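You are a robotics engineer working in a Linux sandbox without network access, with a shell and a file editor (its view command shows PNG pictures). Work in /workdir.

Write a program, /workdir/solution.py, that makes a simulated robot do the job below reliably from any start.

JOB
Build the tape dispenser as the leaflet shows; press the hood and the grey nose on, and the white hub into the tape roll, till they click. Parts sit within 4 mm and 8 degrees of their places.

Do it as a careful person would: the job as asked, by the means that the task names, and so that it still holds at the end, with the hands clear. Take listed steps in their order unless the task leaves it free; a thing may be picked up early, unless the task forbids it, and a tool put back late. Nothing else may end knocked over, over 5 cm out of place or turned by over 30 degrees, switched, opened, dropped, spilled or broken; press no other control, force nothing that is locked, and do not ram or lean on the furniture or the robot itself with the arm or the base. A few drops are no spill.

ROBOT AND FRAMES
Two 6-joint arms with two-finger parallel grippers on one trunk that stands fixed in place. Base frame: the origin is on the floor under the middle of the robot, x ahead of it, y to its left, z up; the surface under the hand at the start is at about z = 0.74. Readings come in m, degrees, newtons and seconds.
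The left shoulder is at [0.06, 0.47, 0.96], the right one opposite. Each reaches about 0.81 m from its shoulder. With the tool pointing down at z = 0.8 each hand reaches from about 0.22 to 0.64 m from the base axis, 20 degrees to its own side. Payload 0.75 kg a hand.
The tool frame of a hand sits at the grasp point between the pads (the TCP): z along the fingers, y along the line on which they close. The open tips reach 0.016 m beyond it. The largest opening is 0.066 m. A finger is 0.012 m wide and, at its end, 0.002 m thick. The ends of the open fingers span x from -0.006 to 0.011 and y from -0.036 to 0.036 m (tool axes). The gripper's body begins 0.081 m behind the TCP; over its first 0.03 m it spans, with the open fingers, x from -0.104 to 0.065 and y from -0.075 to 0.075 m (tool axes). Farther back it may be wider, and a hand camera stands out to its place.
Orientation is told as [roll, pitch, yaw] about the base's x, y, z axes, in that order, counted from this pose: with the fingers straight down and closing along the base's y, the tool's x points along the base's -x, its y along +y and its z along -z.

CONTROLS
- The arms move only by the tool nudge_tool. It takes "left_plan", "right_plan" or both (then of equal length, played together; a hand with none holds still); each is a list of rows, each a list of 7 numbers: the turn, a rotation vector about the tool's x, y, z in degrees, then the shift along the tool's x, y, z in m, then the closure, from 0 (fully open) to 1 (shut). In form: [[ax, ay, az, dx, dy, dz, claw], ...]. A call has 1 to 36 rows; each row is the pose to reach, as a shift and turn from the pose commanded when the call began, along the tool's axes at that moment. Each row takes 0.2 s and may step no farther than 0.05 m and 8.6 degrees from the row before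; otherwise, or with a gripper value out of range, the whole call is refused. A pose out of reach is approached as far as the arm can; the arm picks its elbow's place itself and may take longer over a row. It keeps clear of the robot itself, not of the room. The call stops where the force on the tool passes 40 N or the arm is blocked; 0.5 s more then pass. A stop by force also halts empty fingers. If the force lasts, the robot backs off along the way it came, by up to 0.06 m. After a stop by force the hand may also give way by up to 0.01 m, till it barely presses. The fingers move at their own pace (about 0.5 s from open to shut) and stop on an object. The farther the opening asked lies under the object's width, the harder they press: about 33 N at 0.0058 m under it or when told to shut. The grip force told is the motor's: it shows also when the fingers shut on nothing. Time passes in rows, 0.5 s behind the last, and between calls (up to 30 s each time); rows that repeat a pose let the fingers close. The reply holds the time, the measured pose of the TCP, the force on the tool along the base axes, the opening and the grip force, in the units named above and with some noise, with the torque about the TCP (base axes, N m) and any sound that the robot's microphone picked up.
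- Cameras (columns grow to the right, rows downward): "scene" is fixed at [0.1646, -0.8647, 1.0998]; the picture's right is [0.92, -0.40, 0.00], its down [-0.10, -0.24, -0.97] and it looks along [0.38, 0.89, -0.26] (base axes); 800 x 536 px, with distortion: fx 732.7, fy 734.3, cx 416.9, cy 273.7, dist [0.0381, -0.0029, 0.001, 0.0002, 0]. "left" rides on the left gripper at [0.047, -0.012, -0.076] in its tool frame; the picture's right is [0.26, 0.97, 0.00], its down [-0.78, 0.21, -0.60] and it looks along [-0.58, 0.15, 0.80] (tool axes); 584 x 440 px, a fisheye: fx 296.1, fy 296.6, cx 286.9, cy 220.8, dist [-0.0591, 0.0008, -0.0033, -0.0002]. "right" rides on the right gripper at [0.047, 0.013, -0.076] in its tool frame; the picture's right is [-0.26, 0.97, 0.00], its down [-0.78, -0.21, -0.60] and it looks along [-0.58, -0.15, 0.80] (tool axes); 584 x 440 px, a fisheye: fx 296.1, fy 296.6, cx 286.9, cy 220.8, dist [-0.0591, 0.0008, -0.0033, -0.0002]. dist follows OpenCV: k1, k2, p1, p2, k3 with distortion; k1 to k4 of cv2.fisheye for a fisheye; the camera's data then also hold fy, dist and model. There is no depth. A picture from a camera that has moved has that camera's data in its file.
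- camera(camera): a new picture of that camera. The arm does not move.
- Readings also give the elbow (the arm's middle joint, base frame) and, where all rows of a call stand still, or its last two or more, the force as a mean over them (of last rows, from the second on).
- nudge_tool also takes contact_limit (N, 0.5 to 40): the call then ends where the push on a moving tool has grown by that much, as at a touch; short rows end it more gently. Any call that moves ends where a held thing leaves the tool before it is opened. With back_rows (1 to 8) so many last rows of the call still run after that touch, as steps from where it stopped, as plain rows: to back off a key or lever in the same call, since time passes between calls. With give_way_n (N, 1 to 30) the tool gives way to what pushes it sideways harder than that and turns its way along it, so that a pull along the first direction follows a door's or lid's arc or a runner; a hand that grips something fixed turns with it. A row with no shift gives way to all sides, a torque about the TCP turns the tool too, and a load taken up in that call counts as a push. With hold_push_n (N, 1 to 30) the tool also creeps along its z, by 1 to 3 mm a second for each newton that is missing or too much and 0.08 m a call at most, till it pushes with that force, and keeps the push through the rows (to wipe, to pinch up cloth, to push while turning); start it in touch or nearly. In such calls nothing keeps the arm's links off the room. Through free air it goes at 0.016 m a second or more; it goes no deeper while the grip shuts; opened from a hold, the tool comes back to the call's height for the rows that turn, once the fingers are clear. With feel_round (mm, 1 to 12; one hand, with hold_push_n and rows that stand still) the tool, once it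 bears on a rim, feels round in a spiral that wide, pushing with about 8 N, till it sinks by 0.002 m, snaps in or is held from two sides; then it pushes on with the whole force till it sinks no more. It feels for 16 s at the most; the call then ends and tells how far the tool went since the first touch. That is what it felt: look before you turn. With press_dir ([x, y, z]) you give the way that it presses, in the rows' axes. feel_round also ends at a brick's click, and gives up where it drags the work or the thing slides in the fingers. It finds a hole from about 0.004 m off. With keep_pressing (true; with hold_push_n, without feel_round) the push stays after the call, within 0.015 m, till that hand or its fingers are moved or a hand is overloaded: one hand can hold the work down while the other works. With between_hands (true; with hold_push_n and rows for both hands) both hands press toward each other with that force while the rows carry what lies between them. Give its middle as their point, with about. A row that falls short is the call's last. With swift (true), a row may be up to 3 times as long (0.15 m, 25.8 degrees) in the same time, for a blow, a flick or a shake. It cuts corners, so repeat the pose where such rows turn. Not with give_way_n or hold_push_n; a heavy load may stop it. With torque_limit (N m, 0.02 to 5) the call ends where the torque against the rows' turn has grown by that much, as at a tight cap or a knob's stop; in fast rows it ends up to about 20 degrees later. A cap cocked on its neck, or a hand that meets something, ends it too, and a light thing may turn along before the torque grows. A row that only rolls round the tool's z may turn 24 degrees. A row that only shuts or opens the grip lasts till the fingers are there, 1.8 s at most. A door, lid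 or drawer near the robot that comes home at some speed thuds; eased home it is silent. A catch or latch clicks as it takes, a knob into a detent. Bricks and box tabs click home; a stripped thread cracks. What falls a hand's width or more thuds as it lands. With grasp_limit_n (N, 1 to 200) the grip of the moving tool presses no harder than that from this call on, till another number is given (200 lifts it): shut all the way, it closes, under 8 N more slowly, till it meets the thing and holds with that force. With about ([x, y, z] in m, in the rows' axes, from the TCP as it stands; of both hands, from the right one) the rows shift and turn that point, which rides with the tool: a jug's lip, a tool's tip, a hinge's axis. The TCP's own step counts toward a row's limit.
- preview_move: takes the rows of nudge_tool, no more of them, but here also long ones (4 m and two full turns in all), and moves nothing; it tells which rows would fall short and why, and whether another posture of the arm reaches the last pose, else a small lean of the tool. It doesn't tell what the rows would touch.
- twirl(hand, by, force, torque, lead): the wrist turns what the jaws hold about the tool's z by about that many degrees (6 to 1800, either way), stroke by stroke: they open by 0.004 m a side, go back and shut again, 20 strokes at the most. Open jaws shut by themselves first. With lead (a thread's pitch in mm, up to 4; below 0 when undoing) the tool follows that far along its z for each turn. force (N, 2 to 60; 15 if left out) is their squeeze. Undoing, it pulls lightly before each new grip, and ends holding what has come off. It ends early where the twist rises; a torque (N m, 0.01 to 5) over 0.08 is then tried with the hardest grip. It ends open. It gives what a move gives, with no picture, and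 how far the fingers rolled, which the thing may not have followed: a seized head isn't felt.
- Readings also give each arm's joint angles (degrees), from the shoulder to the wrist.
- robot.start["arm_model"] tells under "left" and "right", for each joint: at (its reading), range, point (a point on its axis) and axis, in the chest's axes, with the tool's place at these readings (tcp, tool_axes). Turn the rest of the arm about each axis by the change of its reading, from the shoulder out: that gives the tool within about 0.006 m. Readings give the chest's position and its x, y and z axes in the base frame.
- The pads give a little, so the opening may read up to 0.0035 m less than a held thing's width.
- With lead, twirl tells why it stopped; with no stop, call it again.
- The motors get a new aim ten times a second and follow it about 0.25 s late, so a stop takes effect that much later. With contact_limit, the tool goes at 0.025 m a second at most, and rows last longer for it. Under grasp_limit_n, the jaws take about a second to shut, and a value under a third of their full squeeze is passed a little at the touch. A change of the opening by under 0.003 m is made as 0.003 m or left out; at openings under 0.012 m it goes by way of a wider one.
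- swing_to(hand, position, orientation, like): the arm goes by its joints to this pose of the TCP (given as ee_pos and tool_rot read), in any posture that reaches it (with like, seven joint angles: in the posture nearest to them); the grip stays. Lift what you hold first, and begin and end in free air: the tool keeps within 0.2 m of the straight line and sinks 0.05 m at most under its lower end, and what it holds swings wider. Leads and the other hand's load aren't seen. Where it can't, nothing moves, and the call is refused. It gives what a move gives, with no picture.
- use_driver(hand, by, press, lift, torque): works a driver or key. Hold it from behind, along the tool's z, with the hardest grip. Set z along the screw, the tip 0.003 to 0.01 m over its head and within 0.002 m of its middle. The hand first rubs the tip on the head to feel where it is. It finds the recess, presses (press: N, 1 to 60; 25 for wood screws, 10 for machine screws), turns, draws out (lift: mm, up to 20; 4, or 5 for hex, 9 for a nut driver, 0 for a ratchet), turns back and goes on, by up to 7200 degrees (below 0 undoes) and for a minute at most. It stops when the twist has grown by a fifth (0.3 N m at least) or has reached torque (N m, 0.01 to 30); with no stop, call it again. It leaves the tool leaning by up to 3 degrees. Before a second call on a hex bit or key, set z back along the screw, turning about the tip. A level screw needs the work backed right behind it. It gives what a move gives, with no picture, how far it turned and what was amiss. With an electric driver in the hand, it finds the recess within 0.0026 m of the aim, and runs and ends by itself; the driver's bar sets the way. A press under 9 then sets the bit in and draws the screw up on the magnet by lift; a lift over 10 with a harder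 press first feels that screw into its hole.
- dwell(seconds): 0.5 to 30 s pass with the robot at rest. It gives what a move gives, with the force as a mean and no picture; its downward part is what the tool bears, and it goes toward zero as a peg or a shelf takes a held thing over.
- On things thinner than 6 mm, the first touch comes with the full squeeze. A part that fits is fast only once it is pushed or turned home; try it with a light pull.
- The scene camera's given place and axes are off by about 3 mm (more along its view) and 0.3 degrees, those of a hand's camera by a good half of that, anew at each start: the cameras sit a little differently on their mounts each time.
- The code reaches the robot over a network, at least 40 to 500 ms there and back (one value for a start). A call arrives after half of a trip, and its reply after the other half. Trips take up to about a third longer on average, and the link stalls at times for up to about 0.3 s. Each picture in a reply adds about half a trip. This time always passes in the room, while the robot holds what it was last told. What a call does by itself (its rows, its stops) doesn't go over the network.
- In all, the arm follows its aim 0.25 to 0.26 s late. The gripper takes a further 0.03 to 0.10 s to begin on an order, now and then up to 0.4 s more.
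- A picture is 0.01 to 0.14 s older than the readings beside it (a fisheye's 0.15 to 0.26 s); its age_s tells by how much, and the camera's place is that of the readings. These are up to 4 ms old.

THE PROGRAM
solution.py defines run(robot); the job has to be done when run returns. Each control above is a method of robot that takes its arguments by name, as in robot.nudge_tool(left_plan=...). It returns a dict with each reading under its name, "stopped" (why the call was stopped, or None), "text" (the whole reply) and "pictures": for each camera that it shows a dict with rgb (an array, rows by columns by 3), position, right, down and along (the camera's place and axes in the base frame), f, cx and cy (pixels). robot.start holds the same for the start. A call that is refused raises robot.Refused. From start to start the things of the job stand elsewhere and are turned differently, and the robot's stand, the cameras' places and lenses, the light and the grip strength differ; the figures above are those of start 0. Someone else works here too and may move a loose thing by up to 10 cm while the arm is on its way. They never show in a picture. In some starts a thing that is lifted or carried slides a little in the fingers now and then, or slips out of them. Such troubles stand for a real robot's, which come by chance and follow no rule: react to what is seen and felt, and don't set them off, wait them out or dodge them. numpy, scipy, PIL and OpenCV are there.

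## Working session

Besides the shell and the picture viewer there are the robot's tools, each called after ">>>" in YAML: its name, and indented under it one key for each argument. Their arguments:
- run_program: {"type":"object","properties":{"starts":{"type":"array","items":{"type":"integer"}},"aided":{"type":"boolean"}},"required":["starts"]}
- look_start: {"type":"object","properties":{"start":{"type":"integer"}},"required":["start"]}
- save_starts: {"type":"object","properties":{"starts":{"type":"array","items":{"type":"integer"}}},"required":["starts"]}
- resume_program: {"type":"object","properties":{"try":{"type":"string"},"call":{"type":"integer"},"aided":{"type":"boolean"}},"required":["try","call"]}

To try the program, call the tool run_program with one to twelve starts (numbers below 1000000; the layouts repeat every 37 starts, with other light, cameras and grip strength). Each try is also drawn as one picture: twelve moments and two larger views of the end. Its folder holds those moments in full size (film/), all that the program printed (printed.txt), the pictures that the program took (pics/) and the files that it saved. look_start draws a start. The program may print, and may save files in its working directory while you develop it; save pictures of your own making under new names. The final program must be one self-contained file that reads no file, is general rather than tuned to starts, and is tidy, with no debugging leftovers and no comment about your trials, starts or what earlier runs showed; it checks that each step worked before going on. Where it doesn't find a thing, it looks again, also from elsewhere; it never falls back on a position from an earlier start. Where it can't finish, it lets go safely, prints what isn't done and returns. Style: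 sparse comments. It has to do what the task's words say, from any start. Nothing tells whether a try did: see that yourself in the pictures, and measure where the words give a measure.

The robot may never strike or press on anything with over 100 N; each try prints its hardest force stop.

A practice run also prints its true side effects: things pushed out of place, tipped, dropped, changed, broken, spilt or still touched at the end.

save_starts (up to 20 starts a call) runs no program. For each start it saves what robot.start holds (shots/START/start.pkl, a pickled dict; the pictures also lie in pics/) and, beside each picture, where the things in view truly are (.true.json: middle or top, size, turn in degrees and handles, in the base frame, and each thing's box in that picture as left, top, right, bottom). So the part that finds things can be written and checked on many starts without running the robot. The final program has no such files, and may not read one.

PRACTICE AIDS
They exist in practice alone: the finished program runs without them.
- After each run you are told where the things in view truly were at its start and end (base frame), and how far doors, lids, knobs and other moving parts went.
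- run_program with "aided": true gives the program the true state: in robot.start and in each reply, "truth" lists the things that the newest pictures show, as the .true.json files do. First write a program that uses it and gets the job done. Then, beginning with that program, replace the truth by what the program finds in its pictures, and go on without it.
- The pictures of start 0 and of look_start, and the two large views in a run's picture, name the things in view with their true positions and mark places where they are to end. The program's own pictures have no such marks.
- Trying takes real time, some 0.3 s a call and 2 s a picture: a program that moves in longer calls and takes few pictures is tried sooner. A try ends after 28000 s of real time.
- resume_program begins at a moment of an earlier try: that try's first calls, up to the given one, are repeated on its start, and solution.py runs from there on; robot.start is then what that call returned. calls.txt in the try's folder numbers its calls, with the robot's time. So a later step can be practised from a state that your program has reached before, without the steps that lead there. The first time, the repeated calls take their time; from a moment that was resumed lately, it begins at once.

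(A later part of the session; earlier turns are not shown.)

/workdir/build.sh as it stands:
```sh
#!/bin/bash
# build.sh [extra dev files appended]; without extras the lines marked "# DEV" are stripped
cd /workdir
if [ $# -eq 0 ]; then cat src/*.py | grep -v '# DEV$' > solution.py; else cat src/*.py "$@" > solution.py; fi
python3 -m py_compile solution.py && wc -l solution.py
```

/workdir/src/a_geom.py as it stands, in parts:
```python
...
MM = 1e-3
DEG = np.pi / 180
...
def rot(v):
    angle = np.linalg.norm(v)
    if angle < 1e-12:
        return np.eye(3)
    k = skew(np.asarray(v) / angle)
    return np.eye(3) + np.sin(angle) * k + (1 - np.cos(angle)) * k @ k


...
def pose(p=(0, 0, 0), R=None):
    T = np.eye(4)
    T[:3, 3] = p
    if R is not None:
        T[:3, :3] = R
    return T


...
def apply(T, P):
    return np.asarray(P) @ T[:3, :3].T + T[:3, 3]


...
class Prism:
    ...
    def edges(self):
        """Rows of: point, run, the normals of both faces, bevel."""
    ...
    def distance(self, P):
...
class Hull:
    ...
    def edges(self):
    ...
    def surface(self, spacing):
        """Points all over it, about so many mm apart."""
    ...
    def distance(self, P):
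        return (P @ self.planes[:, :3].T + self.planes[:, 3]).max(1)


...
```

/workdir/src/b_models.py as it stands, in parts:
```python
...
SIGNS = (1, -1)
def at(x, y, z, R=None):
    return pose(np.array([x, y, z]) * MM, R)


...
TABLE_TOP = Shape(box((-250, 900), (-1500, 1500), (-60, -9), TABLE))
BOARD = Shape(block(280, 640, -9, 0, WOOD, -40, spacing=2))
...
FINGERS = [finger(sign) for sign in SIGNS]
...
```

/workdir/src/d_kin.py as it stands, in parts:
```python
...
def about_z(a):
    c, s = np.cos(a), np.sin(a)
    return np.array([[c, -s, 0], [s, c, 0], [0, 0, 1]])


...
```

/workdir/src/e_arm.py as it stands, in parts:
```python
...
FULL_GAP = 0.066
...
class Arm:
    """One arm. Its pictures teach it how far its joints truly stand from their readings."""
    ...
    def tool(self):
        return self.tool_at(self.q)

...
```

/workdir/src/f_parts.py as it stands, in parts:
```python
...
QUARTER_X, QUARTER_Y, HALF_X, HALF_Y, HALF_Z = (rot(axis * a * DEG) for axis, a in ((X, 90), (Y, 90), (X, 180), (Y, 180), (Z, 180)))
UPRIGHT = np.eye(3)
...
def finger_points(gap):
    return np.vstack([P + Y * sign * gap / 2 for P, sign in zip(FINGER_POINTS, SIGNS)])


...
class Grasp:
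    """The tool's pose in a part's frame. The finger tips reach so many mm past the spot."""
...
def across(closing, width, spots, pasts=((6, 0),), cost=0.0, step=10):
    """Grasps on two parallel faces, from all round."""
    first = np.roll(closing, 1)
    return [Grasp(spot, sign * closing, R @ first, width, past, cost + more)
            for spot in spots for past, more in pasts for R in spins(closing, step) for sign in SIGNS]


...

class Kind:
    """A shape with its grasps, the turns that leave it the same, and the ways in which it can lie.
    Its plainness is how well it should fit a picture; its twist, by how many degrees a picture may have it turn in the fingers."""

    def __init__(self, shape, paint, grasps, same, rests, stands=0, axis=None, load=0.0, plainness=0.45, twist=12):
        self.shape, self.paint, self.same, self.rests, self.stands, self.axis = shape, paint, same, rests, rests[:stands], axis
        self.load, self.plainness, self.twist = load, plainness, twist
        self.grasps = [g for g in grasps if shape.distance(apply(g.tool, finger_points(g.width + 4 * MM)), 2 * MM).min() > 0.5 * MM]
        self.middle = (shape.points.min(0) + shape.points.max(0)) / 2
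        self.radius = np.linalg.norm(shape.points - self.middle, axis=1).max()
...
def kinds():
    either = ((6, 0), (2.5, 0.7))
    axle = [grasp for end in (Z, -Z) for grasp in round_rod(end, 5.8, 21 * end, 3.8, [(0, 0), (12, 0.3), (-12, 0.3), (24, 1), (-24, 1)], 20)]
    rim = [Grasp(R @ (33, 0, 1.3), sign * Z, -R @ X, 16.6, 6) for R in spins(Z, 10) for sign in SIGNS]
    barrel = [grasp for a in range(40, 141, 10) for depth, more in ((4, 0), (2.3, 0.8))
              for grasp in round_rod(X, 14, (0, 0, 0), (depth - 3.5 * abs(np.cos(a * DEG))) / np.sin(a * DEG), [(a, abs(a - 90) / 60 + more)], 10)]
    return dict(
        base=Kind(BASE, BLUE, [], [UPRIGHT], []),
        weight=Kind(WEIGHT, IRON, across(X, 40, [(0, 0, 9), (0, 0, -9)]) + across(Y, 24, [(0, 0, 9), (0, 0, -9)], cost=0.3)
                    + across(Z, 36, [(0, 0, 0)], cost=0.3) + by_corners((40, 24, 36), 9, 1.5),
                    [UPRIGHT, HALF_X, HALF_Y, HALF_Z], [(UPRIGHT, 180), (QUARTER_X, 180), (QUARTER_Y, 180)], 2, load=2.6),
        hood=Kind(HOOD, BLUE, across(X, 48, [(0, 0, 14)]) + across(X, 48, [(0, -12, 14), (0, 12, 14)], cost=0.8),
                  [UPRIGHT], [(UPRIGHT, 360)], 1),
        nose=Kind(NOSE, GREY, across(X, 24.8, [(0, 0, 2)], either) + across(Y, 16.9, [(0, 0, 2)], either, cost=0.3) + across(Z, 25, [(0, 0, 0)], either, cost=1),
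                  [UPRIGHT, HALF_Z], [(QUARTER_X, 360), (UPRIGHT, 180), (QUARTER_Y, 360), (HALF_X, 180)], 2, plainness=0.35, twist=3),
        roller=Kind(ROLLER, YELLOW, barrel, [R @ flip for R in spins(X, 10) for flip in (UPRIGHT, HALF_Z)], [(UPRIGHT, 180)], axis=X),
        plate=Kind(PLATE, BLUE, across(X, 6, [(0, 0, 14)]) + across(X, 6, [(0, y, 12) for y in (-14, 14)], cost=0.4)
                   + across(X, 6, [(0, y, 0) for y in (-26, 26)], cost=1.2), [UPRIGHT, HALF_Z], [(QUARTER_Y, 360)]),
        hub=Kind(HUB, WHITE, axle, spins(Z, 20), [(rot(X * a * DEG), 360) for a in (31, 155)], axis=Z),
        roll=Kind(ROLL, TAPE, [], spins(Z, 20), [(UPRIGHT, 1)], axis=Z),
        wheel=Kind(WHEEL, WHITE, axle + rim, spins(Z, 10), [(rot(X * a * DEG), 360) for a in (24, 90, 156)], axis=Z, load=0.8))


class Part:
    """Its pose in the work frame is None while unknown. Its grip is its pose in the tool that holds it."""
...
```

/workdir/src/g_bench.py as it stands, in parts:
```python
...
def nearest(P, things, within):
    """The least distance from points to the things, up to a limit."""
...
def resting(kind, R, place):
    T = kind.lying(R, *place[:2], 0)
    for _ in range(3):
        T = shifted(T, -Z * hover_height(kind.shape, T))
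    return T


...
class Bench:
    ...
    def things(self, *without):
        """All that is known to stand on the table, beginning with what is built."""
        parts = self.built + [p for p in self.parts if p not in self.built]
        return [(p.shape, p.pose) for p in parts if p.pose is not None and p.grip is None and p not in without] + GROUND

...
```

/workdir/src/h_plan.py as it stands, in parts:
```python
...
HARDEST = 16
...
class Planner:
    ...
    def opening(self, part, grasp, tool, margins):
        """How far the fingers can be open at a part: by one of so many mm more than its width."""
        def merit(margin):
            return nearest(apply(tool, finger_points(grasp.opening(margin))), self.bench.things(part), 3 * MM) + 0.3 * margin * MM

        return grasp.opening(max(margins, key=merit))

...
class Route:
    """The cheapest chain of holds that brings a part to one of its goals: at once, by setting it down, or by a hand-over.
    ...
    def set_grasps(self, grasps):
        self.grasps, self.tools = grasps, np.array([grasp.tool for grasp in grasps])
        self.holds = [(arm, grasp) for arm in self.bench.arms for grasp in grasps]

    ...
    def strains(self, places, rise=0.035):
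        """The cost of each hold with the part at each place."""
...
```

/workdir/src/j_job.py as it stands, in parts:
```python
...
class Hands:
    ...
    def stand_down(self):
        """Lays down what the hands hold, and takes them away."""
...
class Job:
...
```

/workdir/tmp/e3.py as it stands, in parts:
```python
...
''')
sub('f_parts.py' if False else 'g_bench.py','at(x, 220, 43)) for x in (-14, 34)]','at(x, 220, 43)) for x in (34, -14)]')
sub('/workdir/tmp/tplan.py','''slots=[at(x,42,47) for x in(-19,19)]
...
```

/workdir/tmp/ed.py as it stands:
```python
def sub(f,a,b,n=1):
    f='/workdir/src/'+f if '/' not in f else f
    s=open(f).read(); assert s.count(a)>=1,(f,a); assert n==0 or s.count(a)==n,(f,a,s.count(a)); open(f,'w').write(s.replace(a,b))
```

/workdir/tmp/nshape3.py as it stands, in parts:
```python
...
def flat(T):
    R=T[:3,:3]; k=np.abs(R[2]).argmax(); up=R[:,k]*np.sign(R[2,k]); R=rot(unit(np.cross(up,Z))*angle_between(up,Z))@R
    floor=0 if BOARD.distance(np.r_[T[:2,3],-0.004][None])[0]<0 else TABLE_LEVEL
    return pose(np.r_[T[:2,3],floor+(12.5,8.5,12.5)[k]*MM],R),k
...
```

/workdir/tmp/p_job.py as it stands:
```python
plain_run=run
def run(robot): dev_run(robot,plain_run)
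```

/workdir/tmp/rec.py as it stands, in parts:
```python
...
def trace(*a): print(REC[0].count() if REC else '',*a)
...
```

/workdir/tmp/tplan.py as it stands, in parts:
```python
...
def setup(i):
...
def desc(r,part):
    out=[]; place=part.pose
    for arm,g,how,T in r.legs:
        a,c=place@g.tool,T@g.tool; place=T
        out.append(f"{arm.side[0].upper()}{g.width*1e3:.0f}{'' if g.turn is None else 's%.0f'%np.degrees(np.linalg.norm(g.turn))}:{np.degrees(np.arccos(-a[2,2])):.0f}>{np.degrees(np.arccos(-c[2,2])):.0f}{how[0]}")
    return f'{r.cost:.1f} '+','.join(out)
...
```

```bash
cd /workdir && cat tmp/tplan.py | head -60; cat tmp/dev.py | head -70; sed -n 1,235p src/a_geom.py | grep -n "^def \|^class \|    def "
```

```text
from dev import *
from lib0 import things
P=pickle.load(open('startposes.pkl','rb')); rng=np.random.default_rng(0)
def setup(i):
    s=pickle.load(open(f'../shots/{i}/start.pkl','rb')); T=things(i); W=pose(np.r_[[t for t in T if t['name']=='dispenser base'][0]['centre'][:2],0.749])
    rb=types.SimpleNamespace(start=s); b=Bench(rb); b.arms=[Arm(rb,side,W) for side in PARKED]; V=[]
    for a in b.arms: a.q=a.chain.solve(PARKED[a.side])
    for c in('scene','left','right'):
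        v=View(s['pictures'][c]); v.pose=P[i,c][0]; v.set_balance(b.things()); V.append(v)
    b.furniture=[(PLATFORM,inv(W)),(NEIGHBOURS,HERE)]
    b.find_leaflet(V)
    ws=list(b.weights)
    for t in T:
        p=ws.pop() if 'iron' in t['name'] else b.hood if 'hood' in t['name'] else b.nose if 'nose' in t['name'] else None
        if p is None: continue
        c=np.array(t['centre'])-W[:3,3]; R=about_z((t['yaw']+90)*DEG); tilt=t['tilt']
        if tilt>=80: R=R@QUARTER_X; tilt-=90
        out=-Y if c[1]<-0.305 and abs(c[0]+0.04)<0.125 else X*np.sign(c[0]); R=rot(np.cross(Z,out)*tilt*DEG)@R
        p.pose=pose(c-R@p.kind.middle,R)
    return b,W
def desc(r,part):
    out=[]; place=part.pose
    for arm,g,how,T in r.legs:
        a,c=place@g.tool,T@g.tool; place=T
        out.append(f"{arm.side[0].upper()}{g.width*1e3:.0f}{'' if g.turn is None else 's%.0f'%np.degrees(np.linalg.norm(g.turn))}:{np.degrees(np.arccos(-a[2,2])):.0f}>{np.degrees(np.arccos(-c[2,2])):.0f}{how[0]}")
    return f'{r.cost:.1f} '+','.join(out)
if __name__=='__main__':
  done=set()
  for i in map(int,sys.argv[2:]):
    b,W=setup(i); pl=Planner(b); t0=time.time(); line=f'{i} {W[:2,3]}'
    def do(p,seats):
        global line
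        G=[S@pose(R=R) for S in seats for R in p.kind.same]; r=Route(b,p,G); r=r if r.legs else Route(b,p,G,1); r=r if r.legs or p not in b.weights else Route(b,p,G,0,True); line+=f' | {p.name[:2]} '+'E'*r.ease+desc(r,p); p.pose=r.legs[-1][3] if r.legs else seats[0]
    pockets=[at(0,-38,24),at(0,-70,24)]
    if sys.argv[1] in 'aw':
        for w in sorted(b.weights,key=lambda w:-min(np.linalg.norm(w.middle-apply(a.to_work,a.chain.shoulder)) for a in b.arms)):
            do(w,pockets); pockets=[S for S in pockets if abs(S[1,3]-w.pose[1,3])>0.01]
        if sys.argv[1]=='a': do(b.hood,[at(0,-54,22)]); do(b.nose,[at(0,-72,60.5)])
    else:
        b.weights[0].pose,b.weights[1].pose=pockets; b.hood.pose=at(0,-54,22); b.nose.pose=at(0,-72,60.5)
        do(b.roller,[at(0,-38,58.25)]); slots=[at(x,42,47) for x in(19,-19)]
        for w,S in zip(b.plates,slots): do(w,[S])
        do(b.hub,[b.roll.pose]); wheel=Part('wheel',b.kinds['wheel'],b.hub.pose); b.parts=b.parts[:-2]+[wheel]; do(wheel,[at(0,42,75,QUARTER_Y)])
    print(line,'%.0fs'%(time.time()-t0),flush=True)
import sys,json,glob,pickle,os,types,time
os.environ["OMP_NUM_THREADS"]=os.environ["OPENBLAS_NUM_THREADS"]="1"
import numpy as np,cv2; cv2.setNumThreads(1)
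sys.path.insert(0,'/workdir/tmp')
from mont import mont
for f in sorted(glob.glob('/workdir/src/*.py')):
    exec(compile(open(f).read(),f,'exec'),globals())
MOVES=[]
def trace(*a): print(*a)
np.set_printoptions(precision=2,suppress=True,linewidth=170)
def loadpic(f):
    c=json.load(open(f[:-4]+'.json')); c['rgb']=cv2.imread(f)[...,::-1]; return c
def show(view,things,others=(),scale=2,step=3,crop=None,gamma=0.8,sup=True):
    im=(255*(view.rgb[...,::-1]/255.)**gamma).astype(np.uint8)
    im=cv2.resize(im,None,fx=scale,fy=scale,interpolation=cv2.INTER_CUBIC)
    c=Contour(view,things,others,step)
    if c.count:
        off,mer=c.find(3); s=(mer*np.exp(-0.5*off**2/(c.noise[:,None]**2+0.09))).max(1)
        for p,k in zip(c.uv,s):
            q=((p+0.5)*scale-0.5)*16
            cv2.circle(im,(int(q[0]),int(q[1])),14 if scale>1.5 else 8,(0,255,0) if k>0.3 else (0,0,255),-1,cv2.LINE_AA,4)
        if crop=='auto':
            lo=c.uv.min(0);hi=c.uv.max(0);m=(lo+hi)/2;h=max(hi-lo)/2+12; crop=(m[0]-h,m[1]-h,m[0]+h,m[1]+h)
    if crop is not None and not isinstance(crop,str):
        x0,y0,x1,y1=[max(0,int(v*scale)) for v in crop]; im=im[y0:y1,x0:x1]
    return np.ascontiguousarray(im)
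def fmt(s): return np.r_[np.asarray(s)[:3]*1e3,np.degrees(np.asarray(s)[3:])]
def plot(series,w=420,h=260,title=''):
    im=np.full((h,w,3),255,np.uint8)
    xs=np.concatenate([s[0] for s in series]); ys=np.concatenate([s[1] for s in series])
    x0,x1,y0,y1=xs.min(),xs.max(),ys.min(),ys.max()
    f=lambda x,y:(int(20+(x-x0)/(x1-x0+1e-9)*(w-30)),int(h-15-(y-y0)/(y1-y0+1e-9)*(h-40)))
    if y0<0<y1: cv2.line(im,f(x0,0),f(x1,0),(200,200,200))
    for s,col in zip(series,[(255,0,0),(0,0,255),(0,150,0),(200,0,200),(0,150,200),(0,0,0)]*3):
        P=[f(*p) for p in zip(s[0],s[1])]
        for p in P: cv2.circle(im,p,2,col,-1)
        if len(s)>2: cv2.polylines(im,[np.array(P)],False,col)
    cv2.putText(im,f'{title} x[{x0:.2f},{x1:.2f}] y[{y0:.2f},{y1:.2f}]',(3,14),0,0.45,(0,0,0)); return im
class EndOfLog(BaseException): pass
class Replay:
    class Refused(Exception): pass
    def __init__(self,run,stop=None):
        self.dir=glob.glob(f'/workdir/runs/{run}')[0]; D=self.D=pickle.load(open(self.dir+'/log.pkl','rb')); self.start=D['start']; self.log=D['log']; self.n=0; self.stop=stop
        self.files={c:sorted(glob.glob(f'{self.dir}/pics/*_{c}.png'),key=lambda f:int(f.split('/')[-1].split('_')[0])) for c in('scene','left','right')}; self.fill(self.start,0)
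    def fill(self,r,n):
        for c,p in r.get('pictures',{}).items(): p['rgb']=cv2.imread(self.files[c].pop(0))[...,::-1]
    def __getattr__(self,name):
        def call(**kw):
            if self.n>=len(self.log) or self.n==self.stop: raise EndOfLog
            nm,k,r=self.log[self.n]; self.n+=1
            if nm!=name: print('replay diverged at',self.n,nm,name); raise EndOfLog
            r=dict(r,pictures={c:dict(p) for c,p in r.get('pictures',{}).items()}); self.fill(r,self.n); return r
        return call
20:def unit(v):
25:def skew(v):
29:def rot(v):
37:def rotvec(R):
41:def random_turns(count):
45:def pose(p=(0, 0, 0), R=None):
53:def inv(T):
57:def apply(T, P):
61:def shifted(T, v):
65:def motion(step, pivot):
71:def difference(A, B, pivot):
77:def blend(A, B, s):
81:def angle_between(a, b):
85:def spread(shift, turn):
92:class Prism:
95:    def __init__(self, outline, lo, hi, paint, holes=(), frame=np.eye(4), bevel=0.0, spacing=1.0):
112:    def edges(self):
126:    def cast(self, origin, rays):
146:    def distance(self, P):
158:class Hull:
161:    def __init__(self, points, paint, with_edges=False):
168:    def edges(self):
180:    def surface(self, spacing):
190:    def cast(self, origin, rays):
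197:    def distance(self, P):
201:class Shape:
202:    def __init__(self, *solids):
210:    def distance(self, P, within=0.03):
218:def rectangle(width, length, x=0.0, y=0.0):
222:def circle(diameter, x=0.0, y=0.0, sides=40):
228:def mirrored(half):
232:def block(width, length, lo, hi, paint, x=0.0, y=0.0, **more):
```

```bash
cd /workdir/tmp && cat > e1.py <<'EOF'
from ed import sub
sub('f_parts.py','''class Kind:
''','''def by_slopes(side, lean, sign):
    """A grasp on the two sloping edges of a side plate that lies flat."""
    grasp = Grasp((side * (1.2 - 5 * abs(np.sin(lean))), 0, 0), sign * Y, side * rot(Y * side * lean) @ X, 52, 0, 3)
    P = apply(grasp.tool, FINGERS[0].solids[0].surface(1))
    grasp.tool[2, 3] += 25 * MM - P[np.abs(P[:, 0]) < 3 * MM, 2].min()
    grasp.least = 46 * MM
    return grasp


class Kind:
''')
sub('f_parts.py','''                   + across(X, 6, [(0, y, 0) for y in (-26, 26)], cost=1.2), [UPRIGHT, HALF_Z], [(QUARTER_Y, 360)]),
''','''                   + across(X, 6, [(0, y, 0) for y in (-26, 26)], cost=1.2) + slopes, [UPRIGHT, HALF_Z], [(QUARTER_Y, 360)]),
''')
sub('f_parts.py','''    return dict(
        base=''','''    slopes = [by_slopes(side, lean * DEG, sign) for side in SIGNS for lean in range(-40, 51, 10) for sign in SIGNS]
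    return dict(
        base=''')
EOF
python3 e1.py && cat > tdrop.py <<'EOF'
"""routes for parts lying in random ways on the board"""
from tplan import *
i=int(sys.argv[1]); b,W=setup(i); rng=np.random.default_rng(i)
b.weights[0].pose,b.weights[1].pose=at(0,-38,24),at(0,-70,24)
def go(p,S,rests,box):
    out=[]
    for R in rests:
      for n in range(4):
        while True:
            p.pose=resting(p.kind,about_z(rng.uniform(0,6.28))@R,np.r_[rng.uniform(*box)*MM,0])
            if nearest(apply(p.pose,p.shape.edges[:,:3]),[t for t in b.things(p) if t[0] not in(BOARD,TABLE_TOP)],0.02)>0.004: break
        G=[S@pose(R=R_) for R_ in p.kind.same]; t=time.time()
        for e,a in((0,False),(1,False),(0,True),(1,True)):
            r=Route(b,p,G,e,a)
            if r.legs: break
        out.append(f"({p.pose[0,3]*1e3:.0f},{p.pose[1,3]*1e3:.0f}) {e}{'a'*a} {desc(r,p)}")
      out.append('\n    ')
    print(i,p.name,' | '.join(out),flush=True); p.pose=S
for w in sys.argv[2:]:
    if w=='h': go(b.hood,at(0,-54,22),[QUARTER_X,QUARTER_Y,rot(X*170*DEG)],((-170,-250),(60,150)))
    b.hood.pose=at(0,-54,22); b.nose.pose=at(0,-72,60.5)
    if w=='p': go(b.plates[0],at(19,42,47),[QUARTER_Y,QUARTER_Y.T],((-100,0),(80,250)))
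    if w=='u': go(b.hub,b.roll.pose,[R for R,_ in b.hub.kind.rests],((-200,0),(0,280)))
    if w=='w':
        wheel=Part('wheel',b.kinds['wheel'],b.hub.pose); b.parts=b.parts[:-2]+[wheel]; go(wheel,at(0,42,75,QUARTER_Y),[R for R,_ in wheel.kind.rests],((-200,-50),(0,280)))
EOF
(timeout 550 python3 tdrop.py 4 p h > a.log 2>&1 & timeout 550 python3 tdrop.py 2 p u w > b.log 2>&1; wait; cat a.log b.log)
```

```text
4 side plate (80,122) 1a inf  | (-87,3) 1a 15.8 R85s8:30>46a,L6:78>20s | (75,36) 1a inf  | (-91,2) 1a inf  | 
     | (-84,5) 1 18.2 L52:10>27a,R6:54>71a,L6:61>30s | (-97,74) 1 18.0 L52:10>42a,R6:56>49a,L6:62>30s | (-95,2) 1a 20.9 L85s8:10>56a,R6:49>74a,L6:56>20s | (-75,10) 1a inf  | 
    
Traceback (most recent call last):
  File "/workdir/tmp/tdrop.py", line 20, in <module>
    if w=='h': go(b.hood,at(0,-54,22),[QUARTER_X,QUARTER_Y,rot(X*170*DEG)],((-170,-250),(60,150)))
               ~~^^^^^^^^^^^^^^^^^^^^^^^^^^^^^^^^^^^^^^^^^^^^^^^^^^^^^^^^^^^^^^^^^^^^^^^^^^^^^^^^^
  File "/workdir/tmp/tdrop.py", line 14, in go
    r=Route(b,p,G,e,a)
  File "/workdir/src/h_plan.py", line 172, in __init__
    self.set_grasps(part.kind.grasps + ([part.grasp.moved_to(inv(part.grip))] if holder else self.turned_grasps() if askew else []))
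                                                                                             ~~~~~~~~~~~~~~~~~~^^
  File "/workdir/src/h_plan.py", line 195, in turned_grasps
    able = (self.strains(np.array([place]))[0].reshape(len(self.bench.arms), -1) < HARDEST).any(0)
            ~~~~~~~~~~~~^^^^^^^^^^^^^^^^^^^
  File "/workdir/src/h_plan.py", line 206, in strains
    tools = places[:, None] @ self.tools
            ~~~~~~~~~~~~~~~~^~~~~~~~~~~~
ValueError: matmul: Input operand 1 has a mismatch in its core dimension 0, with gufunc signature (n?,k),(k,m?)->(n?,m?) (size 0 is different from 4)
2 side plate (-80,14) 1a inf  | (-82,11) 1 23.3 R52:10>30a,L6:51>66a,R6:60>40s | (77,31) 1a inf  | (-83,8) 1a 25.7 R88s16:20>22a,L6:60>81a,R6:63>40s | 
     | (-93,2) 1a inf  | (75,128) 1a 29.0 L89s24:20>33a,R6:51>50s | (-100,75) 1a 23.1 L89s24:20>45a,R6:65>40s | (-86,12) 1 22.5 R52:10>36a,L6:46>55a,R6:58>40s | 
    
2 hub (-194,20) 0 0.6 L6:31>0s | (-196,62) 0 0.6 L6:31>0s | (-176,31) 0 0.7 L6:20>12s | (-171,39) 1a inf  | 
     | (-80,14) 0 8.0 R6:17>92a,L6:65>12s | (-199,132) 0 8.1 R6:24>82a,L6:65>12s | (-19,124) 1a 21.8 R81s33:31>70a,L6:65>12s | (-154,74) 0 7.9 R6:21>93a,L6:65>12s | 
    
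2 wheel (-192,-40) 0 9.4 R6:12>49a,L17:29>60s | (-198,109) 0 7.2 L6:13>36a,R17:45>50s | (-163,2) 0 6.4 R17:66>60s | (-180,-24) 0 6.9 R17:66>60s | 
     | (-152,93) 0 2.0 R17:20>50s | (-177,-47) 0 1.8 R17:0>50s | (-118,-3) 0 1.6 R17:10>50s | (-175,274) 0 3.4 R17:50>50s | 
     | (-134,-26) 0 2.8 R6:8>66s | (-151,74) 0 2.9 R6:16>66s | (-158,-33) 0 2.8 R6:0>66s | (-95,-5) 0 2.8 R6:16>66s | 
    
```

```bash
cd /workdir/tmp && cat > e1.py <<'EOF'
from ed import sub
sub('h_plan.py','''        self.grasps, self.tools = grasps, np.array([grasp.tool for grasp in grasps])
''','''        self.grasps, self.tools = grasps, np.array([grasp.tool for grasp in grasps]).reshape(-1, 4, 4)
''')
sub('h_plan.py','''        able = (self.strains(np.array([place]))[0].reshape(len(self.bench.arms), -1) < HARDEST).any(0)
        return [g for g, ok in zip(self.grasps, able) if ok and shape.distance(apply(g.tool, finger_points(g.opening(8))), 2 * MM).min() > MM]
''','''        costs = np.min(np.split(self.strains(np.array([place]))[0], len(self.bench.arms)), axis=0)
        return [g for g, cost in zip(self.grasps, costs) if cost < HARDEST and g.width < FULL_GAP - 6 * MM
                and shape.distance(apply(g.tool, finger_points(g.opening(8))), 2 * MM).min() > MM]
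''')
EOF
python3 e1.py; timeout 550 python3 tdrop.py 4 h > a.log 2>&1 & timeout 550 python3 tdrop.py 2 h > b.log 2>&1; wait; cat a.log b.log
```

```text
4 hood (-45,160) 0 3.3 L48:40>50s | (3,125) 1a inf  | (-84,-98) 0 6.9 R48:30>60b,R48:30>30s | (-106,-200) 0 13.3 R48:50>40b,L48:30>30s | 
     | (-131,-180) 1a inf  | (-99,22) 1a inf  | (-90,-108) 1a inf  | (-44,-253) 1a inf  | 
     | (-142,-238) 0 12.3 R48:0>93a,L48:72>10s | (-50,130) 0 12.1 L48:20>65a,R48:100>20s | (-51,125) 0 11.4 L48:20>65a,R48:100>20s | (-166,-211) 0 9.5 R48:0>79a,L48:71>20s | 
    
2 hood (-177,-132) 0 5.4 R48:50>40b,R48:30>30s | (-23,-202) 0 5.7 R48:50>40b,R48:30>30s | (-126,-215) 0 5.8 R48:40>50b,R48:30>30s | (-68,-175) 1a inf  | 
     | (-138,-27) 1a inf  | (-83,-67) 1a inf  | (-34,-214) 1a inf  | (-123,-248) 1a inf  | 
     | (-141,-225) 1a inf  | (-67,-119) 1a inf  | (-81,-100) 1a inf  | (-168,-194) 1a inf  | 
    
```

```bash
cd /workdir && cat > tmp/p_drop.py <<'EOF'
# practice harness: opens the fingers during some carries, to test the recovery
PLAN={}
_send=Arm.send
def send(self,aims,gap=None,**o):
    p=self.held
    if p and gap is None and not o and PLAN.get(p.name) is not None and len(aims)>3:
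        PLAN[p.name]-=len(aims)
        if PLAN[p.name]<0:
            k=max(1,len(aims)+PLAN[p.name]); PLAN[p.name]=None
            if not _send(self,aims[:k]): return False
            trace('INJECTED',p.name,(apply(self.tool@p.grip,p.kind.middle)*1e3).round())
            _send(self,[aims[k-1]]*3,self.gap+0.014)
            return False
    return _send(self,aims,gap,**o)
Arm.send=send
_install=Job.install
def install(self,parts,seats):
    if parts[0].name in SKIP or seats[0].host.name in SKIP: SKIP.append(parts[0].name); return
    try: _install(self,parts,seats)
    except Failure as f:
        print('STEP FAILED',f); SKIP.append(parts[0].name); SKIP.extend(['hub with the roll']*(parts[0].name=='hub')); self.hands.stand_down()
SKIP=[]
Job.install=install
_plain=plain_run
def plain_run(robot):
    rng=np.random.default_rng(int(abs(sum(robot.start['left_ee_pos'])+robot.start['right_contact_force'][0])*1e4))
    for name,p in (('weight',0.7),('hood',0.8),('nose',0.7),('roller',0.4),('side plate',0.3),('hub',0.4),('hub with the roll',0.3)):
        if rng.random()<p: PLAN[name]=int(rng.uniform(3,26))
    trace('PLAN',PLAN); _plain(robot)
EOF
./build.sh tmp/rec.py tmp/p_job.py tmp/p_drop.py && cp -r src versions/v7
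```

```text
2326 solution.py
```

>>> run_program:
  starts: [1,3,5,7,8,11,12,13,2,16]

```text
start 1: the program ran to its end; ended at 1977 s after 591 calls; force stops 0; side effects: none; picture: runs/021_start1/film.png
truly, at the start (base frame, m): side plate middle [0.486, 0.3, 0.792], turned -90.0 degrees; iron weight middle [0.576, 0.018, 0.767], turned -178.0 degrees; side plate middle [0.534, 0.3, 0.792], turned -90.0 degrees; iron weight middle [0.618, -0.136, 0.763], turned 75.0 degrees; guide roller middle [0.38, 0.014, 0.76], turned -90.0 degrees; tape hub middle [0.385, 0.15, 0.778], turned -90.0 degrees; weight hood middle [0.429, -0.184, 0.77], turned 60.0 degrees; grey tape nose middle [0.506, -0.276, 0.748], turned 10.0 degrees; new tape roll middle [0.385, 0.29, 0.779], turned -90.0 degrees; dispenser base middle [0.5, 0.08, 0.76], turned -90.0 degrees; dispenser work board middle [0.46, 0.08, 0.758], turned -90.0 degrees
truly, at the end (base frame, m): side plate middle [0.486, 0.3, 0.792], turned -90.0 degrees; side plate middle [0.592, 0.16, 0.752], turned -93.0 degrees; guide roller middle [0.499, 0.043, 0.805], turned -90.0 degrees; tape hub middle [0.385, 0.15, 0.778], turned -90.0 degrees; weight hood middle [0.501, 0.027, 0.792], turned -90.0 degrees; grey tape nose middle [0.501, 0.009, 0.81], turned -89.0 degrees; new tape roll middle [0.385, 0.29, 0.779], turned -90.0 degrees; bright steel tab middle [0.625, -0.381, 0.764], turned -90.0 degrees
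e hub is out of reach.
Trying again, as the hub is out of reach.
Trying again, as the hub is out of reach.
Trying again, as the hub is out of reach.
Trying again, as the hub is out of reach.
Trying again, as the hub is out of reach.
Trying again, as the hub is out of reach.
STEP FAILED the hub could not be fitted
Not done: fitting the side plate, fitting the side plate, fitting the hub, fitting the hub with the roll.

start 3: the program ran to its end; ended at 2353 s after 1264 calls; force stops 0; side effects: none; picture: runs/021_start3/film.png
truly, at the start (base frame, m): side plate middle [0.486, 0.25, 0.792], turned -90.0 degrees; iron weight middle [0.633, -0.265, 0.752], turned -31.0 degrees; side plate middle [0.534, 0.25, 0.792], turned -90.0 degrees; iron weight middle [0.623, -0.176, 0.758], turned -158.0 degrees; guide roller middle [0.38, -0.035, 0.76], turned -90.0 degrees; tape hub middle [0.385, 0.1, 0.778], turned -90.0 degrees; weight hood middle [0.366, -0.18, 0.77], turned 120.0 degrees; grey tape nose middle [0.297, 0.087, 0.748], turned -130.0 degrees; new tape roll middle [0.385, 0.24, 0.779], turned -90.0 degrees; dispenser base middle [0.5, 0.03, 0.76], turned -90.0 degrees; dispenser work board middle [0.46, 0.03, 0.758], turned -90.0 degrees; tape dispenser leaflet middle [0.779, 0.117, 0.873], turned -92.0 degrees
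truly, at the end (base frame, m): side plate middle [0.489, 0.25, 0.792], turned -90.0 degrees; side plate middle [0.581, 0.09, 0.754], turned -89.0 degrees; guide roller middle [0.499, -0.009, 0.805], turned -91.0 degrees; tape hub middle [0.441, -0.138, 0.776], turned -31.0 degrees; weight hood middle [0.501, -0.025, 0.792], turned -90.0 degrees; grey tape nose middle [0.501, -0.043, 0.81], turned -89.0 degrees; new tape roll middle [0.388, 0.24, 0.779], turned -91.0 degrees; bright steel tab middle [0.625, -0.431, 0.764], turned -90.0 degrees; black plastic sleeve middle [0.625, -0.467, 0.761], turned -90.0 degrees
, as the hub does not go in.
Trying again, as the hub does not go in.
Trying again, as the hub does not go in.
Trying again, as the hub does not go in.
Trying again, as the hub does not go in.
Trying again, as the hub does not go in.
Trying again, as the hub does not go in.
STEP FAILED the hub could not be fitted
Not done: fitting the side plate, fitting the side plate, fitting the hub, fitting the hub with the roll.

start 5: the program ran to its end; ended at 1550 s after 613 calls; force stops 9, the hardest at 42 N; side effects: none; picture: runs/021_start5/film.png
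truly, at the start (base frame, m): side plate middle [0.486, 0.2, 0.792], turned -90.0 degrees; iron weight middle [0.572, -0.043, 0.767], turned 151.0 degrees; side plate middle [0.534, 0.2, 0.792], turned -90.0 degrees; iron weight middle [0.615, -0.209, 0.758], turned -179.0 degrees; guide roller middle [0.38, -0.086, 0.76], turned -90.0 degrees; tape hub middle [0.385, 0.05, 0.778], turned -90.0 degrees; weight hood middle [0.459, -0.205, 0.77], turned 96.0 degrees; grey tape nose middle [0.308, -0.253, 0.753], turned -179.0 degrees; new tape roll middle [0.385, 0.19, 0.779], turned -90.0 degrees; dispenser work board middle [0.46, -0.02, 0.758], turned -90.0 degrees; dispenser base middle [0.5, -0.02, 0.76], turned -90.0 degrees
truly, at the end (base frame, m): side plate middle [0.48, 0.021, 0.796], turned -90.0 degrees; side plate middle [0.518, 0.021, 0.796], turned -89.0 degrees; guide roller middle [0.501, -0.06, 0.805], turned 89.0 degrees; tape hub middle [0.5, 0.021, 0.824], turned -89.0 degrees; weight hood middle [0.5, -0.075, 0.792], turned -91.0 degrees; grey tape nose middle [0.5, -0.093, 0.81], turned -90.0 degrees; new tape roll middle [0.5, 0.021, 0.824], turned -89.0 degrees; black plastic sleeve middle [0.625, -0.517, 0.761], turned -90.0 degrees
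oes not see the side plate.
Trying again, as the right hand does not see the side plate.
Trying again, as the left arm was stopped on its way.
Trying again, as the left arm was stopped on its way.
Trying again, as the left arm was stopped on its way.
Trying again, as the side plate is not where it was.
Trying again, as the left arm was stopped on its way.
The hub with the roll has fallen.
The tape dispenser is built.

start 7: the program ran to its end; ended at 2621 s after 1255 calls; force stops 6, the hardest at 44 N; side effects: td hub on the floor; picture: runs/021_start7/film.png
truly, at the start (base frame, m): side plate middle [0.486, 0.25, 0.792], turned -90.0 degrees; iron weight middle [0.592, -0.036, 0.767], turned 47.0 degrees; side plate middle [0.534, 0.25, 0.792], turned -90.0 degrees; iron weight middle [0.548, -0.27, 0.767], turned -21.0 degrees; guide roller middle [0.38, -0.035, 0.76], turned -90.0 degrees; tape hub middle [0.385, 0.1, 0.778], turned -90.0 degrees; weight hood middle [0.361, -0.183, 0.77], turned 95.0 degrees; grey tape nose middle [0.382, 0.017, 0.757], turned 128.0 degrees; new tape roll middle [0.385, 0.24, 0.779], turned -90.0 degrees; dispenser work board middle [0.46, 0.03, 0.758], turned -90.0 degrees; dispenser base middle [0.5, 0.03, 0.76], turned -90.0 degrees
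truly, at the end (base frame, m): side plate middle [0.488, 0.069, 0.796], turned -91.0 degrees; side plate middle [0.526, 0.069, 0.796], turned -91.0 degrees; guide roller middle [0.506, -0.011, 0.805], turned -90.0 degrees; tape hub middle [-0.804, 0.468, 0.025], turned 7.0 degrees; weight hood middle [0.506, -0.027, 0.792], turned -91.0 degrees; grey tape nose middle [0.506, -0.045, 0.81], turned -91.0 degrees; new tape roll middle [0.395, 0.239, 0.779], turned -80.0 degrees; rusty reject tab middle [0.625, -0.503, 0.764], turned -90.0 degrees; black plastic sleeve middle [0.625, -0.467, 0.761], turned -90.0 degrees; bright steel tab middle [0.625, -0.431, 0.764], turned -90.0 degrees; bright steel tab middle [0.625, -0.539, 0.764], turned -90.0 degrees
ft arm was stopped on its way.
Trying again, as the left arm was stopped on its way.
Trying again, as the hub does not go in.
Trying again, as the hub does not go in.
Trying again, as the hub does not go in.
Trying again, as the hub does not go in.
Trying again, as the left arm was stopped on its way.
STEP FAILED the hub could not be fitted
The hub has fallen.
Not done: fitting the hub, fitting the hub with the roll.

start 8: the program ran to its end; ended at 2065 s after 1183 calls; force stops 12, the hardest at 48 N; side effects: td hub is still touched; picture: runs/021_start8/film.png
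truly, at the start (base frame, m): side plate middle [0.486, 0.2, 0.792], turned -90.0 degrees; iron weight middle [0.619, -0.162, 0.763], turned -105.0 degrees; side plate middle [0.534, 0.2, 0.792], turned -90.0 degrees; iron weight middle [0.598, -0.057, 0.767], turned 66.0 degrees; guide roller middle [0.38, -0.086, 0.76], turned -90.0 degrees; tape hub middle [0.385, 0.05, 0.778], turned -90.0 degrees; weight hood middle [0.303, -0.116, 0.767], turned -43.0 degrees; grey tape nose middle [0.358, -0.258, 0.757], turned 35.0 degrees; new tape roll middle [0.385, 0.19, 0.779], turned -90.0 degrees; dispenser work board middle [0.46, -0.02, 0.758], turned -90.0 degrees; dispenser base middle [0.5, -0.02, 0.76], turned -90.0 degrees
truly, at the end (base frame, m): side plate middle [0.49, 0.019, 0.796], turned -91.0 degrees; side plate middle [0.527, 0.018, 0.796], turned -91.0 degrees; guide roller middle [0.502, -0.069, 0.804], turned -43.0 degrees; tape hub middle [0.289, 0.466, 0.977], turned -64.0 degrees; weight hood middle [0.507, -0.077, 0.792], turned -91.0 degrees; grey tape nose middle [0.507, -0.095, 0.81], turned -91.0 degrees; new tape roll middle [0.395, 0.189, 0.779], turned -79.0 degrees; black plastic sleeve middle [0.625, -0.517, 0.761], turned -90.0 degrees; bright steel tab middle [0.625, -0.589, 0.764], turned -90.0 degrees
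es not go in.
Trying again, as the fingers missed the hub.
Trying again, as the hub does not go in.
Trying again, as the hub does not go in.
Trying again, as the left arm was stopped on its way.
Trying again, as the left arm was stopped on its way.
Trying again, as the left arm was stopped on its way.
STEP FAILED the hub could not be fitted
Not done: fitting the roller, fitting the hub, fitting the hub with the roll.

start 11: the program ran to its end; ended at 1701 s after 990 calls; force stops 3, the hardest at 40 N; side effects: none; picture: runs/021_start11/film.png
truly, at the start (base frame, m): side plate middle [0.486, 0.25, 0.792], turned -90.0 degrees; iron weight middle [0.519, -0.32, 0.752], turned 150.0 degrees; side plate middle [0.534, 0.25, 0.792], turned -90.0 degrees; iron weight middle [0.597, -0.055, 0.767], turned 18.0 degrees; guide roller middle [0.38, -0.036, 0.76], turned -90.0 degrees; tape hub middle [0.385, 0.1, 0.778], turned -90.0 degrees; weight hood middle [0.373, -0.263, 0.77], turned 77.0 degrees; grey tape nose middle [0.29, 0.064, 0.748], turned -8.0 degrees; new tape roll middle [0.385, 0.24, 0.779], turned -90.0 degrees; dispenser work board middle [0.46, 0.03, 0.758], turned -90.0 degrees; dispenser base middle [0.5, 0.03, 0.76], turned -90.0 degrees; tape dispenser leaflet middle [0.751, 0.078, 0.873], turned -96.0 degrees
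truly, at the end (base frame, m): side plate middle [0.482, 0.072, 0.796], turned -90.0 degrees; iron weight middle [0.519, -0.32, 0.752], turned 150.0 degrees; side plate middle [0.521, 0.072, 0.796], turned -90.0 degrees; iron weight middle [0.64, -0.03, 0.752], turned -15.0 degrees; guide roller middle [0.381, -0.037, 0.76], turned -90.0 degrees; tape hub middle [0.441, -0.141, 0.776], turned 89.0 degrees; weight hood middle [0.501, -0.026, 0.792], turned -90.0 degrees; grey tape nose middle [0.29, 0.064, 0.748], turned -8.0 degrees; new tape roll middle [0.386, 0.24, 0.779], turned -80.0 degrees; black plastic sleeve middle [0.625, -0.467, 0.761], turned -90.0 degrees
the hub does not go in.
Trying again, as the hub does not go in.
Trying again, as the hub does not go in.
Trying again, as the hub does not go in.
Trying again, as the hub does not go in.
Trying again, as the hub does not go in.
Trying again, as the hub does not go in.
STEP FAILED the hub could not be fitted
Not done: fitting the weight, fitting the weight, fitting the hood, fitting the nose, fitting the roller, fitt

start 12: the program ran to its end; ended at 3031 s after 1247 calls; force stops 1, the hardest at 41 N; side effects: none; picture: runs/021_start12/film.png
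truly, at the start (base frame, m): side plate middle [0.436, 0.25, 0.792], turned -90.0 degrees; iron weight middle [0.582, -0.065, 0.752], turned 16.0 degrees; side plate middle [0.484, 0.25, 0.792], turned -90.0 degrees; iron weight middle [0.531, -0.236, 0.767], turned 141.0 degrees; guide roller middle [0.33, -0.035, 0.76], turned -90.0 degrees; tape hub middle [0.335, 0.1, 0.778], turned -90.0 degrees; weight hood middle [0.388, -0.143, 0.77], turned -153.0 degrees; grey tape nose middle [0.27, 0.048, 0.757], turned -157.0 degrees; new tape roll middle [0.335, 0.24, 0.779], turned -90.0 degrees; dispenser base middle [0.45, 0.03, 0.76], turned -90.0 degrees; dispenser work board middle [0.41, 0.03, 0.758], turned -90.0 degrees; tape dispenser leaflet middle [0.736, -0.024, 0.873], turned -78.0 degrees
truly, at the end (base frame, m): side plate middle [0.436, 0.073, 0.796], turned -90.0 degrees; side plate middle [0.473, 0.074, 0.796], turned -90.0 degrees; guide roller middle [0.333, -0.034, 0.76], turned -90.0 degrees; tape hub middle [0.402, -0.148, 0.774], turned 112.0 degrees; weight hood middle [0.454, -0.022, 0.792], turned -90.0 degrees; grey tape nose middle [0.453, -0.018, 0.806], turned -85.0 degrees; new tape roll middle [0.34, 0.241, 0.779], turned -91.0 degrees
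b does not go in.
Trying again, as the hub does not go in.
Trying again, as the hub has slipped out.
The hub has fallen.
Trying again, as the hub does not go in.
Trying again, as the hub does not go in.
Trying again, as the hub does not go in.
Trying again, as the hub does not go in.
STEP FAILED the hub could not be fitted
Not done: fitting the nose, fitting the roller, fitting the hub, fitting the hub with the roll.

start 13: the program ran to its end; ended at 1364 s after 593 calls; force stops 0; side effects: none; picture: runs/021_start13/film.png
truly, at the start (base frame, m): side plate middle [0.486, 0.2, 0.792], turned -90.0 degrees; iron weight middle [0.613, -0.185, 0.764], turned -138.0 degrees; side plate middle [0.534, 0.2, 0.792], turned -90.0 degrees; iron weight middle [0.586, 0.015, 0.767], turned 33.0 degrees; guide roller middle [0.38, -0.085, 0.76], turned -90.0 degrees; tape hub middle [0.385, 0.05, 0.778], turned -90.0 degrees; weight hood middle [0.295, -0.111, 0.766], turned 47.0 degrees; grey tape nose middle [0.471, 0.112, 0.757], turned -66.0 degrees; new tape roll middle [0.385, 0.19, 0.779], turned -90.0 degrees; dispenser work board middle [0.46, -0.02, 0.758], turned -90.0 degrees; dispenser base middle [0.5, -0.02, 0.76], turned -90.0 degrees
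truly, at the end (base frame, m): side plate middle [0.481, 0.021, 0.796], turned -90.0 degrees; side plate middle [0.518, 0.021, 0.796], turned -89.0 degrees; guide roller middle [0.5, -0.058, 0.805], turned -91.0 degrees; tape hub middle [0.368, 0.045, 0.78], turned -79.0 degrees; weight hood middle [0.5, -0.075, 0.792], turned -91.0 degrees; grey tape nose middle [0.499, -0.093, 0.81], turned -91.0 degrees; new tape roll middle [0.385, 0.19, 0.779], turned -90.0 degrees
hub.
Trying again, as the fingers missed the hub.
Trying again, as the hub is not where it was.
Trying again, as the hub is not where it was.
Trying again, as the hub is not where it was.
Trying again, as the fingers missed the hub.
Trying again, as the fingers missed the hub.
Trying again, as the fingers missed the hub.
STEP FAILED the hub could not be fitted
Not done: fitting the hub, fitting the hub with the roll.

start 2: the program ran to its end; ended at 1671 s after 990 calls; force stops 3, the hardest at 43 N; side effects: td hub is still touched; picture: runs/021_start2/film.png
truly, at the start (base frame, m): side plate middle [0.536, 0.15, 0.792], turned -90.0 degrees; iron weight middle [0.607, -0.406, 0.758], turned 102.0 degrees; side plate middle [0.584, 0.15, 0.792], turned -90.0 degrees; iron weight middle [0.621, -0.21, 0.767], turned -35.0 degrees; guide roller middle [0.43, -0.135, 0.76], turned -90.0 degrees; tape hub middle [0.435, 0.0, 0.778], turned -90.0 degrees; weight hood middle [0.499, -0.311, 0.77], turned 168.0 degrees; grey tape nose middle [0.374, -0.131, 0.757], turned 0.0 degrees; new tape roll middle [0.435, 0.14, 0.779], turned -90.0 degrees; dispenser work board middle [0.51, -0.07, 0.758], turned -90.0 degrees; dispenser base middle [0.55, -0.07, 0.76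], turned -90.0 degrees
truly, at the end (base frame, m): side plate middle [0.533, -0.029, 0.796], turned -90.0 degrees; side plate middle [0.571, -0.028, 0.796], turned -90.0 degrees; guide roller middle [0.55, -0.109, 0.805], turned -91.0 degrees; tape hub middle [0.277, 0.471, 0.983], turned -116.0 degrees; weight hood middle [0.552, -0.124, 0.792], turned -90.0 degrees; grey tape nose middle [0.552, -0.142, 0.81], turned -90.0 degrees; new tape roll middle [0.438, 0.139, 0.779], turned -91.0 degrees
 does not go in.
Trying again, as the hub has slipped out.
The hub has fallen.
Trying again, as the hub does not go in.
Trying again, as the left arm was stopped on its way.
Trying again, as the left arm was stopped on its way.
Trying again, as the hub does not go in.
Trying again, as the left arm was stopped on its way.
STEP FAILED the hub could not be fitted
Not done: fitting the hub, fitting the hub with the roll.

start 16: the program ran to its end; ended at 2916 s after 1642 calls; force stops 42, the hardest at 40 N; side effects: td hub on the floor; picture: runs/021_start16/film.png
truly, at the start (base frame, m): side plate middle [0.536, 0.25, 0.792], turned -90.0 degrees; iron weight middle [0.683, 0.122, 0.752], turned -22.0 degrees; side plate middle [0.584, 0.25, 0.792], turned -90.0 degrees; iron weight middle [0.664, -0.035, 0.763], turned 128.0 degrees; guide roller middle [0.43, -0.036, 0.76], turned -90.0 degrees; tape hub middle [0.435, 0.1, 0.778], turned -90.0 degrees; weight hood middle [0.398, -0.237, 0.77], turned 99.0 degrees; grey tape nose middle [0.401, 0.003, 0.757], turned 92.0 degrees; new tape roll middle [0.435, 0.24, 0.779], turned -90.0 degrees; dispenser work board middle [0.51, 0.03, 0.758], turned -90.0 degrees; dispenser base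 middle [0.55, 0.03, 0.76], turned -90.0 degrees
truly, at the end (base frame, m): side plate middle [0.539, 0.25, 0.792], turned -90.0 degrees; side plate middle [0.456, -0.213, 0.752], turned -5.0 degrees; iron weight middle [0.687, -0.05, 0.752], turned 138.0 degrees; guide roller middle [0.55, -0.008, 0.806], turned -90.0 degrees; tape hub middle [-0.74, 0.493, 0.024], turned -167.0 degrees; weight hood middle [0.551, -0.024, 0.792], turned -91.0 degrees; grey tape nose middle [0.55, -0.042, 0.81], turned -90.0 degrees; new tape roll middle [0.439, 0.24, 0.779], turned -90.0 degrees
in.
Trying again, as the hub does not go in.
Trying again, as the hub does not go in.
Trying again, as the hub does not go in.
Trying again, as the hub does not go in.
Trying again, as the hub does not go in.
Trying again, as the hub does not go in.
STEP FAILED the hub could not be fitted
The hub has fallen.
Not done: fitting the weight, fitting the side plate, fitting the side plate, fitting the hub, fitting the hub
```

```bash
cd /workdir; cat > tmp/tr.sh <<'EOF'
#!/bin/bash
# tr.sh RUN from to [grep -v pattern]: compact trace between call numbers
awk -v a=$2 -v b=$3 '/^#/{split(substr($1,2),x,"/"); n=x[1]+0} n>=a&&n<=b' /workdir/runs/$1/trace.txt | grep -v "^Trying again" | grep -Ev "${4:-zzzz}" | sed -E 's/np\.float64\(([^)]*)\)/\1/g; s/array\(//g; s/ +/ /g; s/\/p[0-9]+//' | cut -c1-150
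EOF
chmod +x tmp/tr.sh; for s in 1 3 5 7 8 11 12 13 2 16; do echo "== $s $(grep PLAN runs/021_start$s/trace.txt | cut -d' ' -f3-)"; grep -E "INJECTED|STEP FAILED|seated" runs/021_start$s/trace.txt | sed -E 's/\/p[0-9]+//; s/seated.*/ok/; s/ +/ /g; s/INJECTED/DROP/' | tr '\n' ';' | cut -c1-520; echo; done
```

```text
== 1 {'weight': 10, 'hood': 10, 'nose': 17, 'roller': 25, 'side plate': 11}
#38 DROP weight [ 77. -62. 53.];#76 ok;#158 ok;#174 DROP hood [ -61. -248. 89.];#238 ok;#257 DROP nose [ -22. -178. 66.];#342 ok;#363 DROP roller [ -1. -38. 72.];#393 DROP side plate [ 33. 82. 101.];STEP FAILED the side plate could not be fitted;STEP FAILED the hub could not be fitted;

== 3 {'weight': 18, 'hood': 6, 'side plate': 12, 'hub with the roll': 6}
#36 DROP weight [ 132. -205. 71.];#73 ok;#142 ok;#164 DROP hood [-132. -207. 75.];#201 ok;#266 ok;#296 ok;#314 DROP side plate [ 26. 58. 101.];STEP FAILED the side plate could not be fitted;STEP FAILED the hub could not be fitted;

== 5 {'nose': 21, 'side plate': 3, 'hub with the roll': 19}
#56 ok;#88 ok;#128 ok;#148 DROP nose [-154. -246. 49.];#194 ok;#217 ok;#227 DROP side plate [ 36. 217. 68.];#475 ok;#504 ok;#547 ok;#559 DROP hub with the roll [-113. 133. 95.];#608 ok;

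== 7 {'weight': 3, 'hood': 4, 'nose': 11, 'roller': 21}
#42 DROP weight [ 95. -63. 30.];#73 ok;#103 ok;#121 DROP hood [-137. -213. 64.];#162 ok;#182 DROP nose [-124. -14. 39.];#236 ok;#261 DROP roller [ -6. -41. 81.];#300 ok;#328 ok;#392 ok;STEP FAILED the hub could not be fitted;

== 8 {'weight': 8, 'roller': 10}
#42 DROP weight [100. -34. 61.];#72 ok;#104 ok;#137 ok;#168 ok;#181 DROP roller [-14. -37. 99.];STEP FAILED the roller could not be fitted;#356 ok;#391 ok;STEP FAILED the hub could not be fitted;

== 11 {'weight': 20, 'hood': 3, 'nose': 5, 'roller': 7}
#35 DROP weight [104. -79. 86.];STEP FAILED the weight is not to be found;#86 DROP hood [-128. -295. 47.];#133 ok;STEP FAILED the hood could not be fitted;#166 ok;#199 ok;STEP FAILED the hub could not be fitted;

== 12 {'weight': 9, 'hood': 23, 'nose': 22}
#38 DROP weight [136. -91. 50.];#77 ok;#112 ok;#132 DROP hood [ 7. -59. 83.];#179 ok;#211 DROP nose [-148. -1. 18.];STEP FAILED the nose could not be fitted;STEP FAILED the roller could not be fitted;#480 ok;#506 ok;STEP FAILED the hub could not be fitted;

== 13 {'weight': 16, 'hub': 4, 'hub with the roll': 19}
#43 DROP weight [94. 38. 94.];#99 ok;#134 ok;#169 ok;#238 ok;#262 ok;#286 ok;#318 ok;#383 DROP hub [-113. 70. 71.];STEP FAILED the hub could not be fitted;

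== 2 {'weight': 8, 'roller': 25, 'hub': 24}
#51 DROP weight [ 28. -136. 34.];#83 ok;#110 ok;#151 ok;#192 ok;#219 ok;#258 ok;#287 ok;#309 DROP hub [-152. 38. 87.];STEP FAILED the hub could not be fitted;

== 16 {'weight': 16, 'hood': 23, 'nose': 18, 'side plate': 25, 'hub with the roll': 16}
#46 DROP weight [123. -60. 66.];#277 ok;STEP FAILED the weight could not be fitted;#370 DROP hood [-121. -166. 72.];#431 ok;#455 DROP nose [-152. -25. 58.];#521 ok;#550 ok;#568 DROP side plate [16. 41. 72.];STEP FAILED the side plate could not be fitted;STEP FAILED the hub could not be fitted;
```

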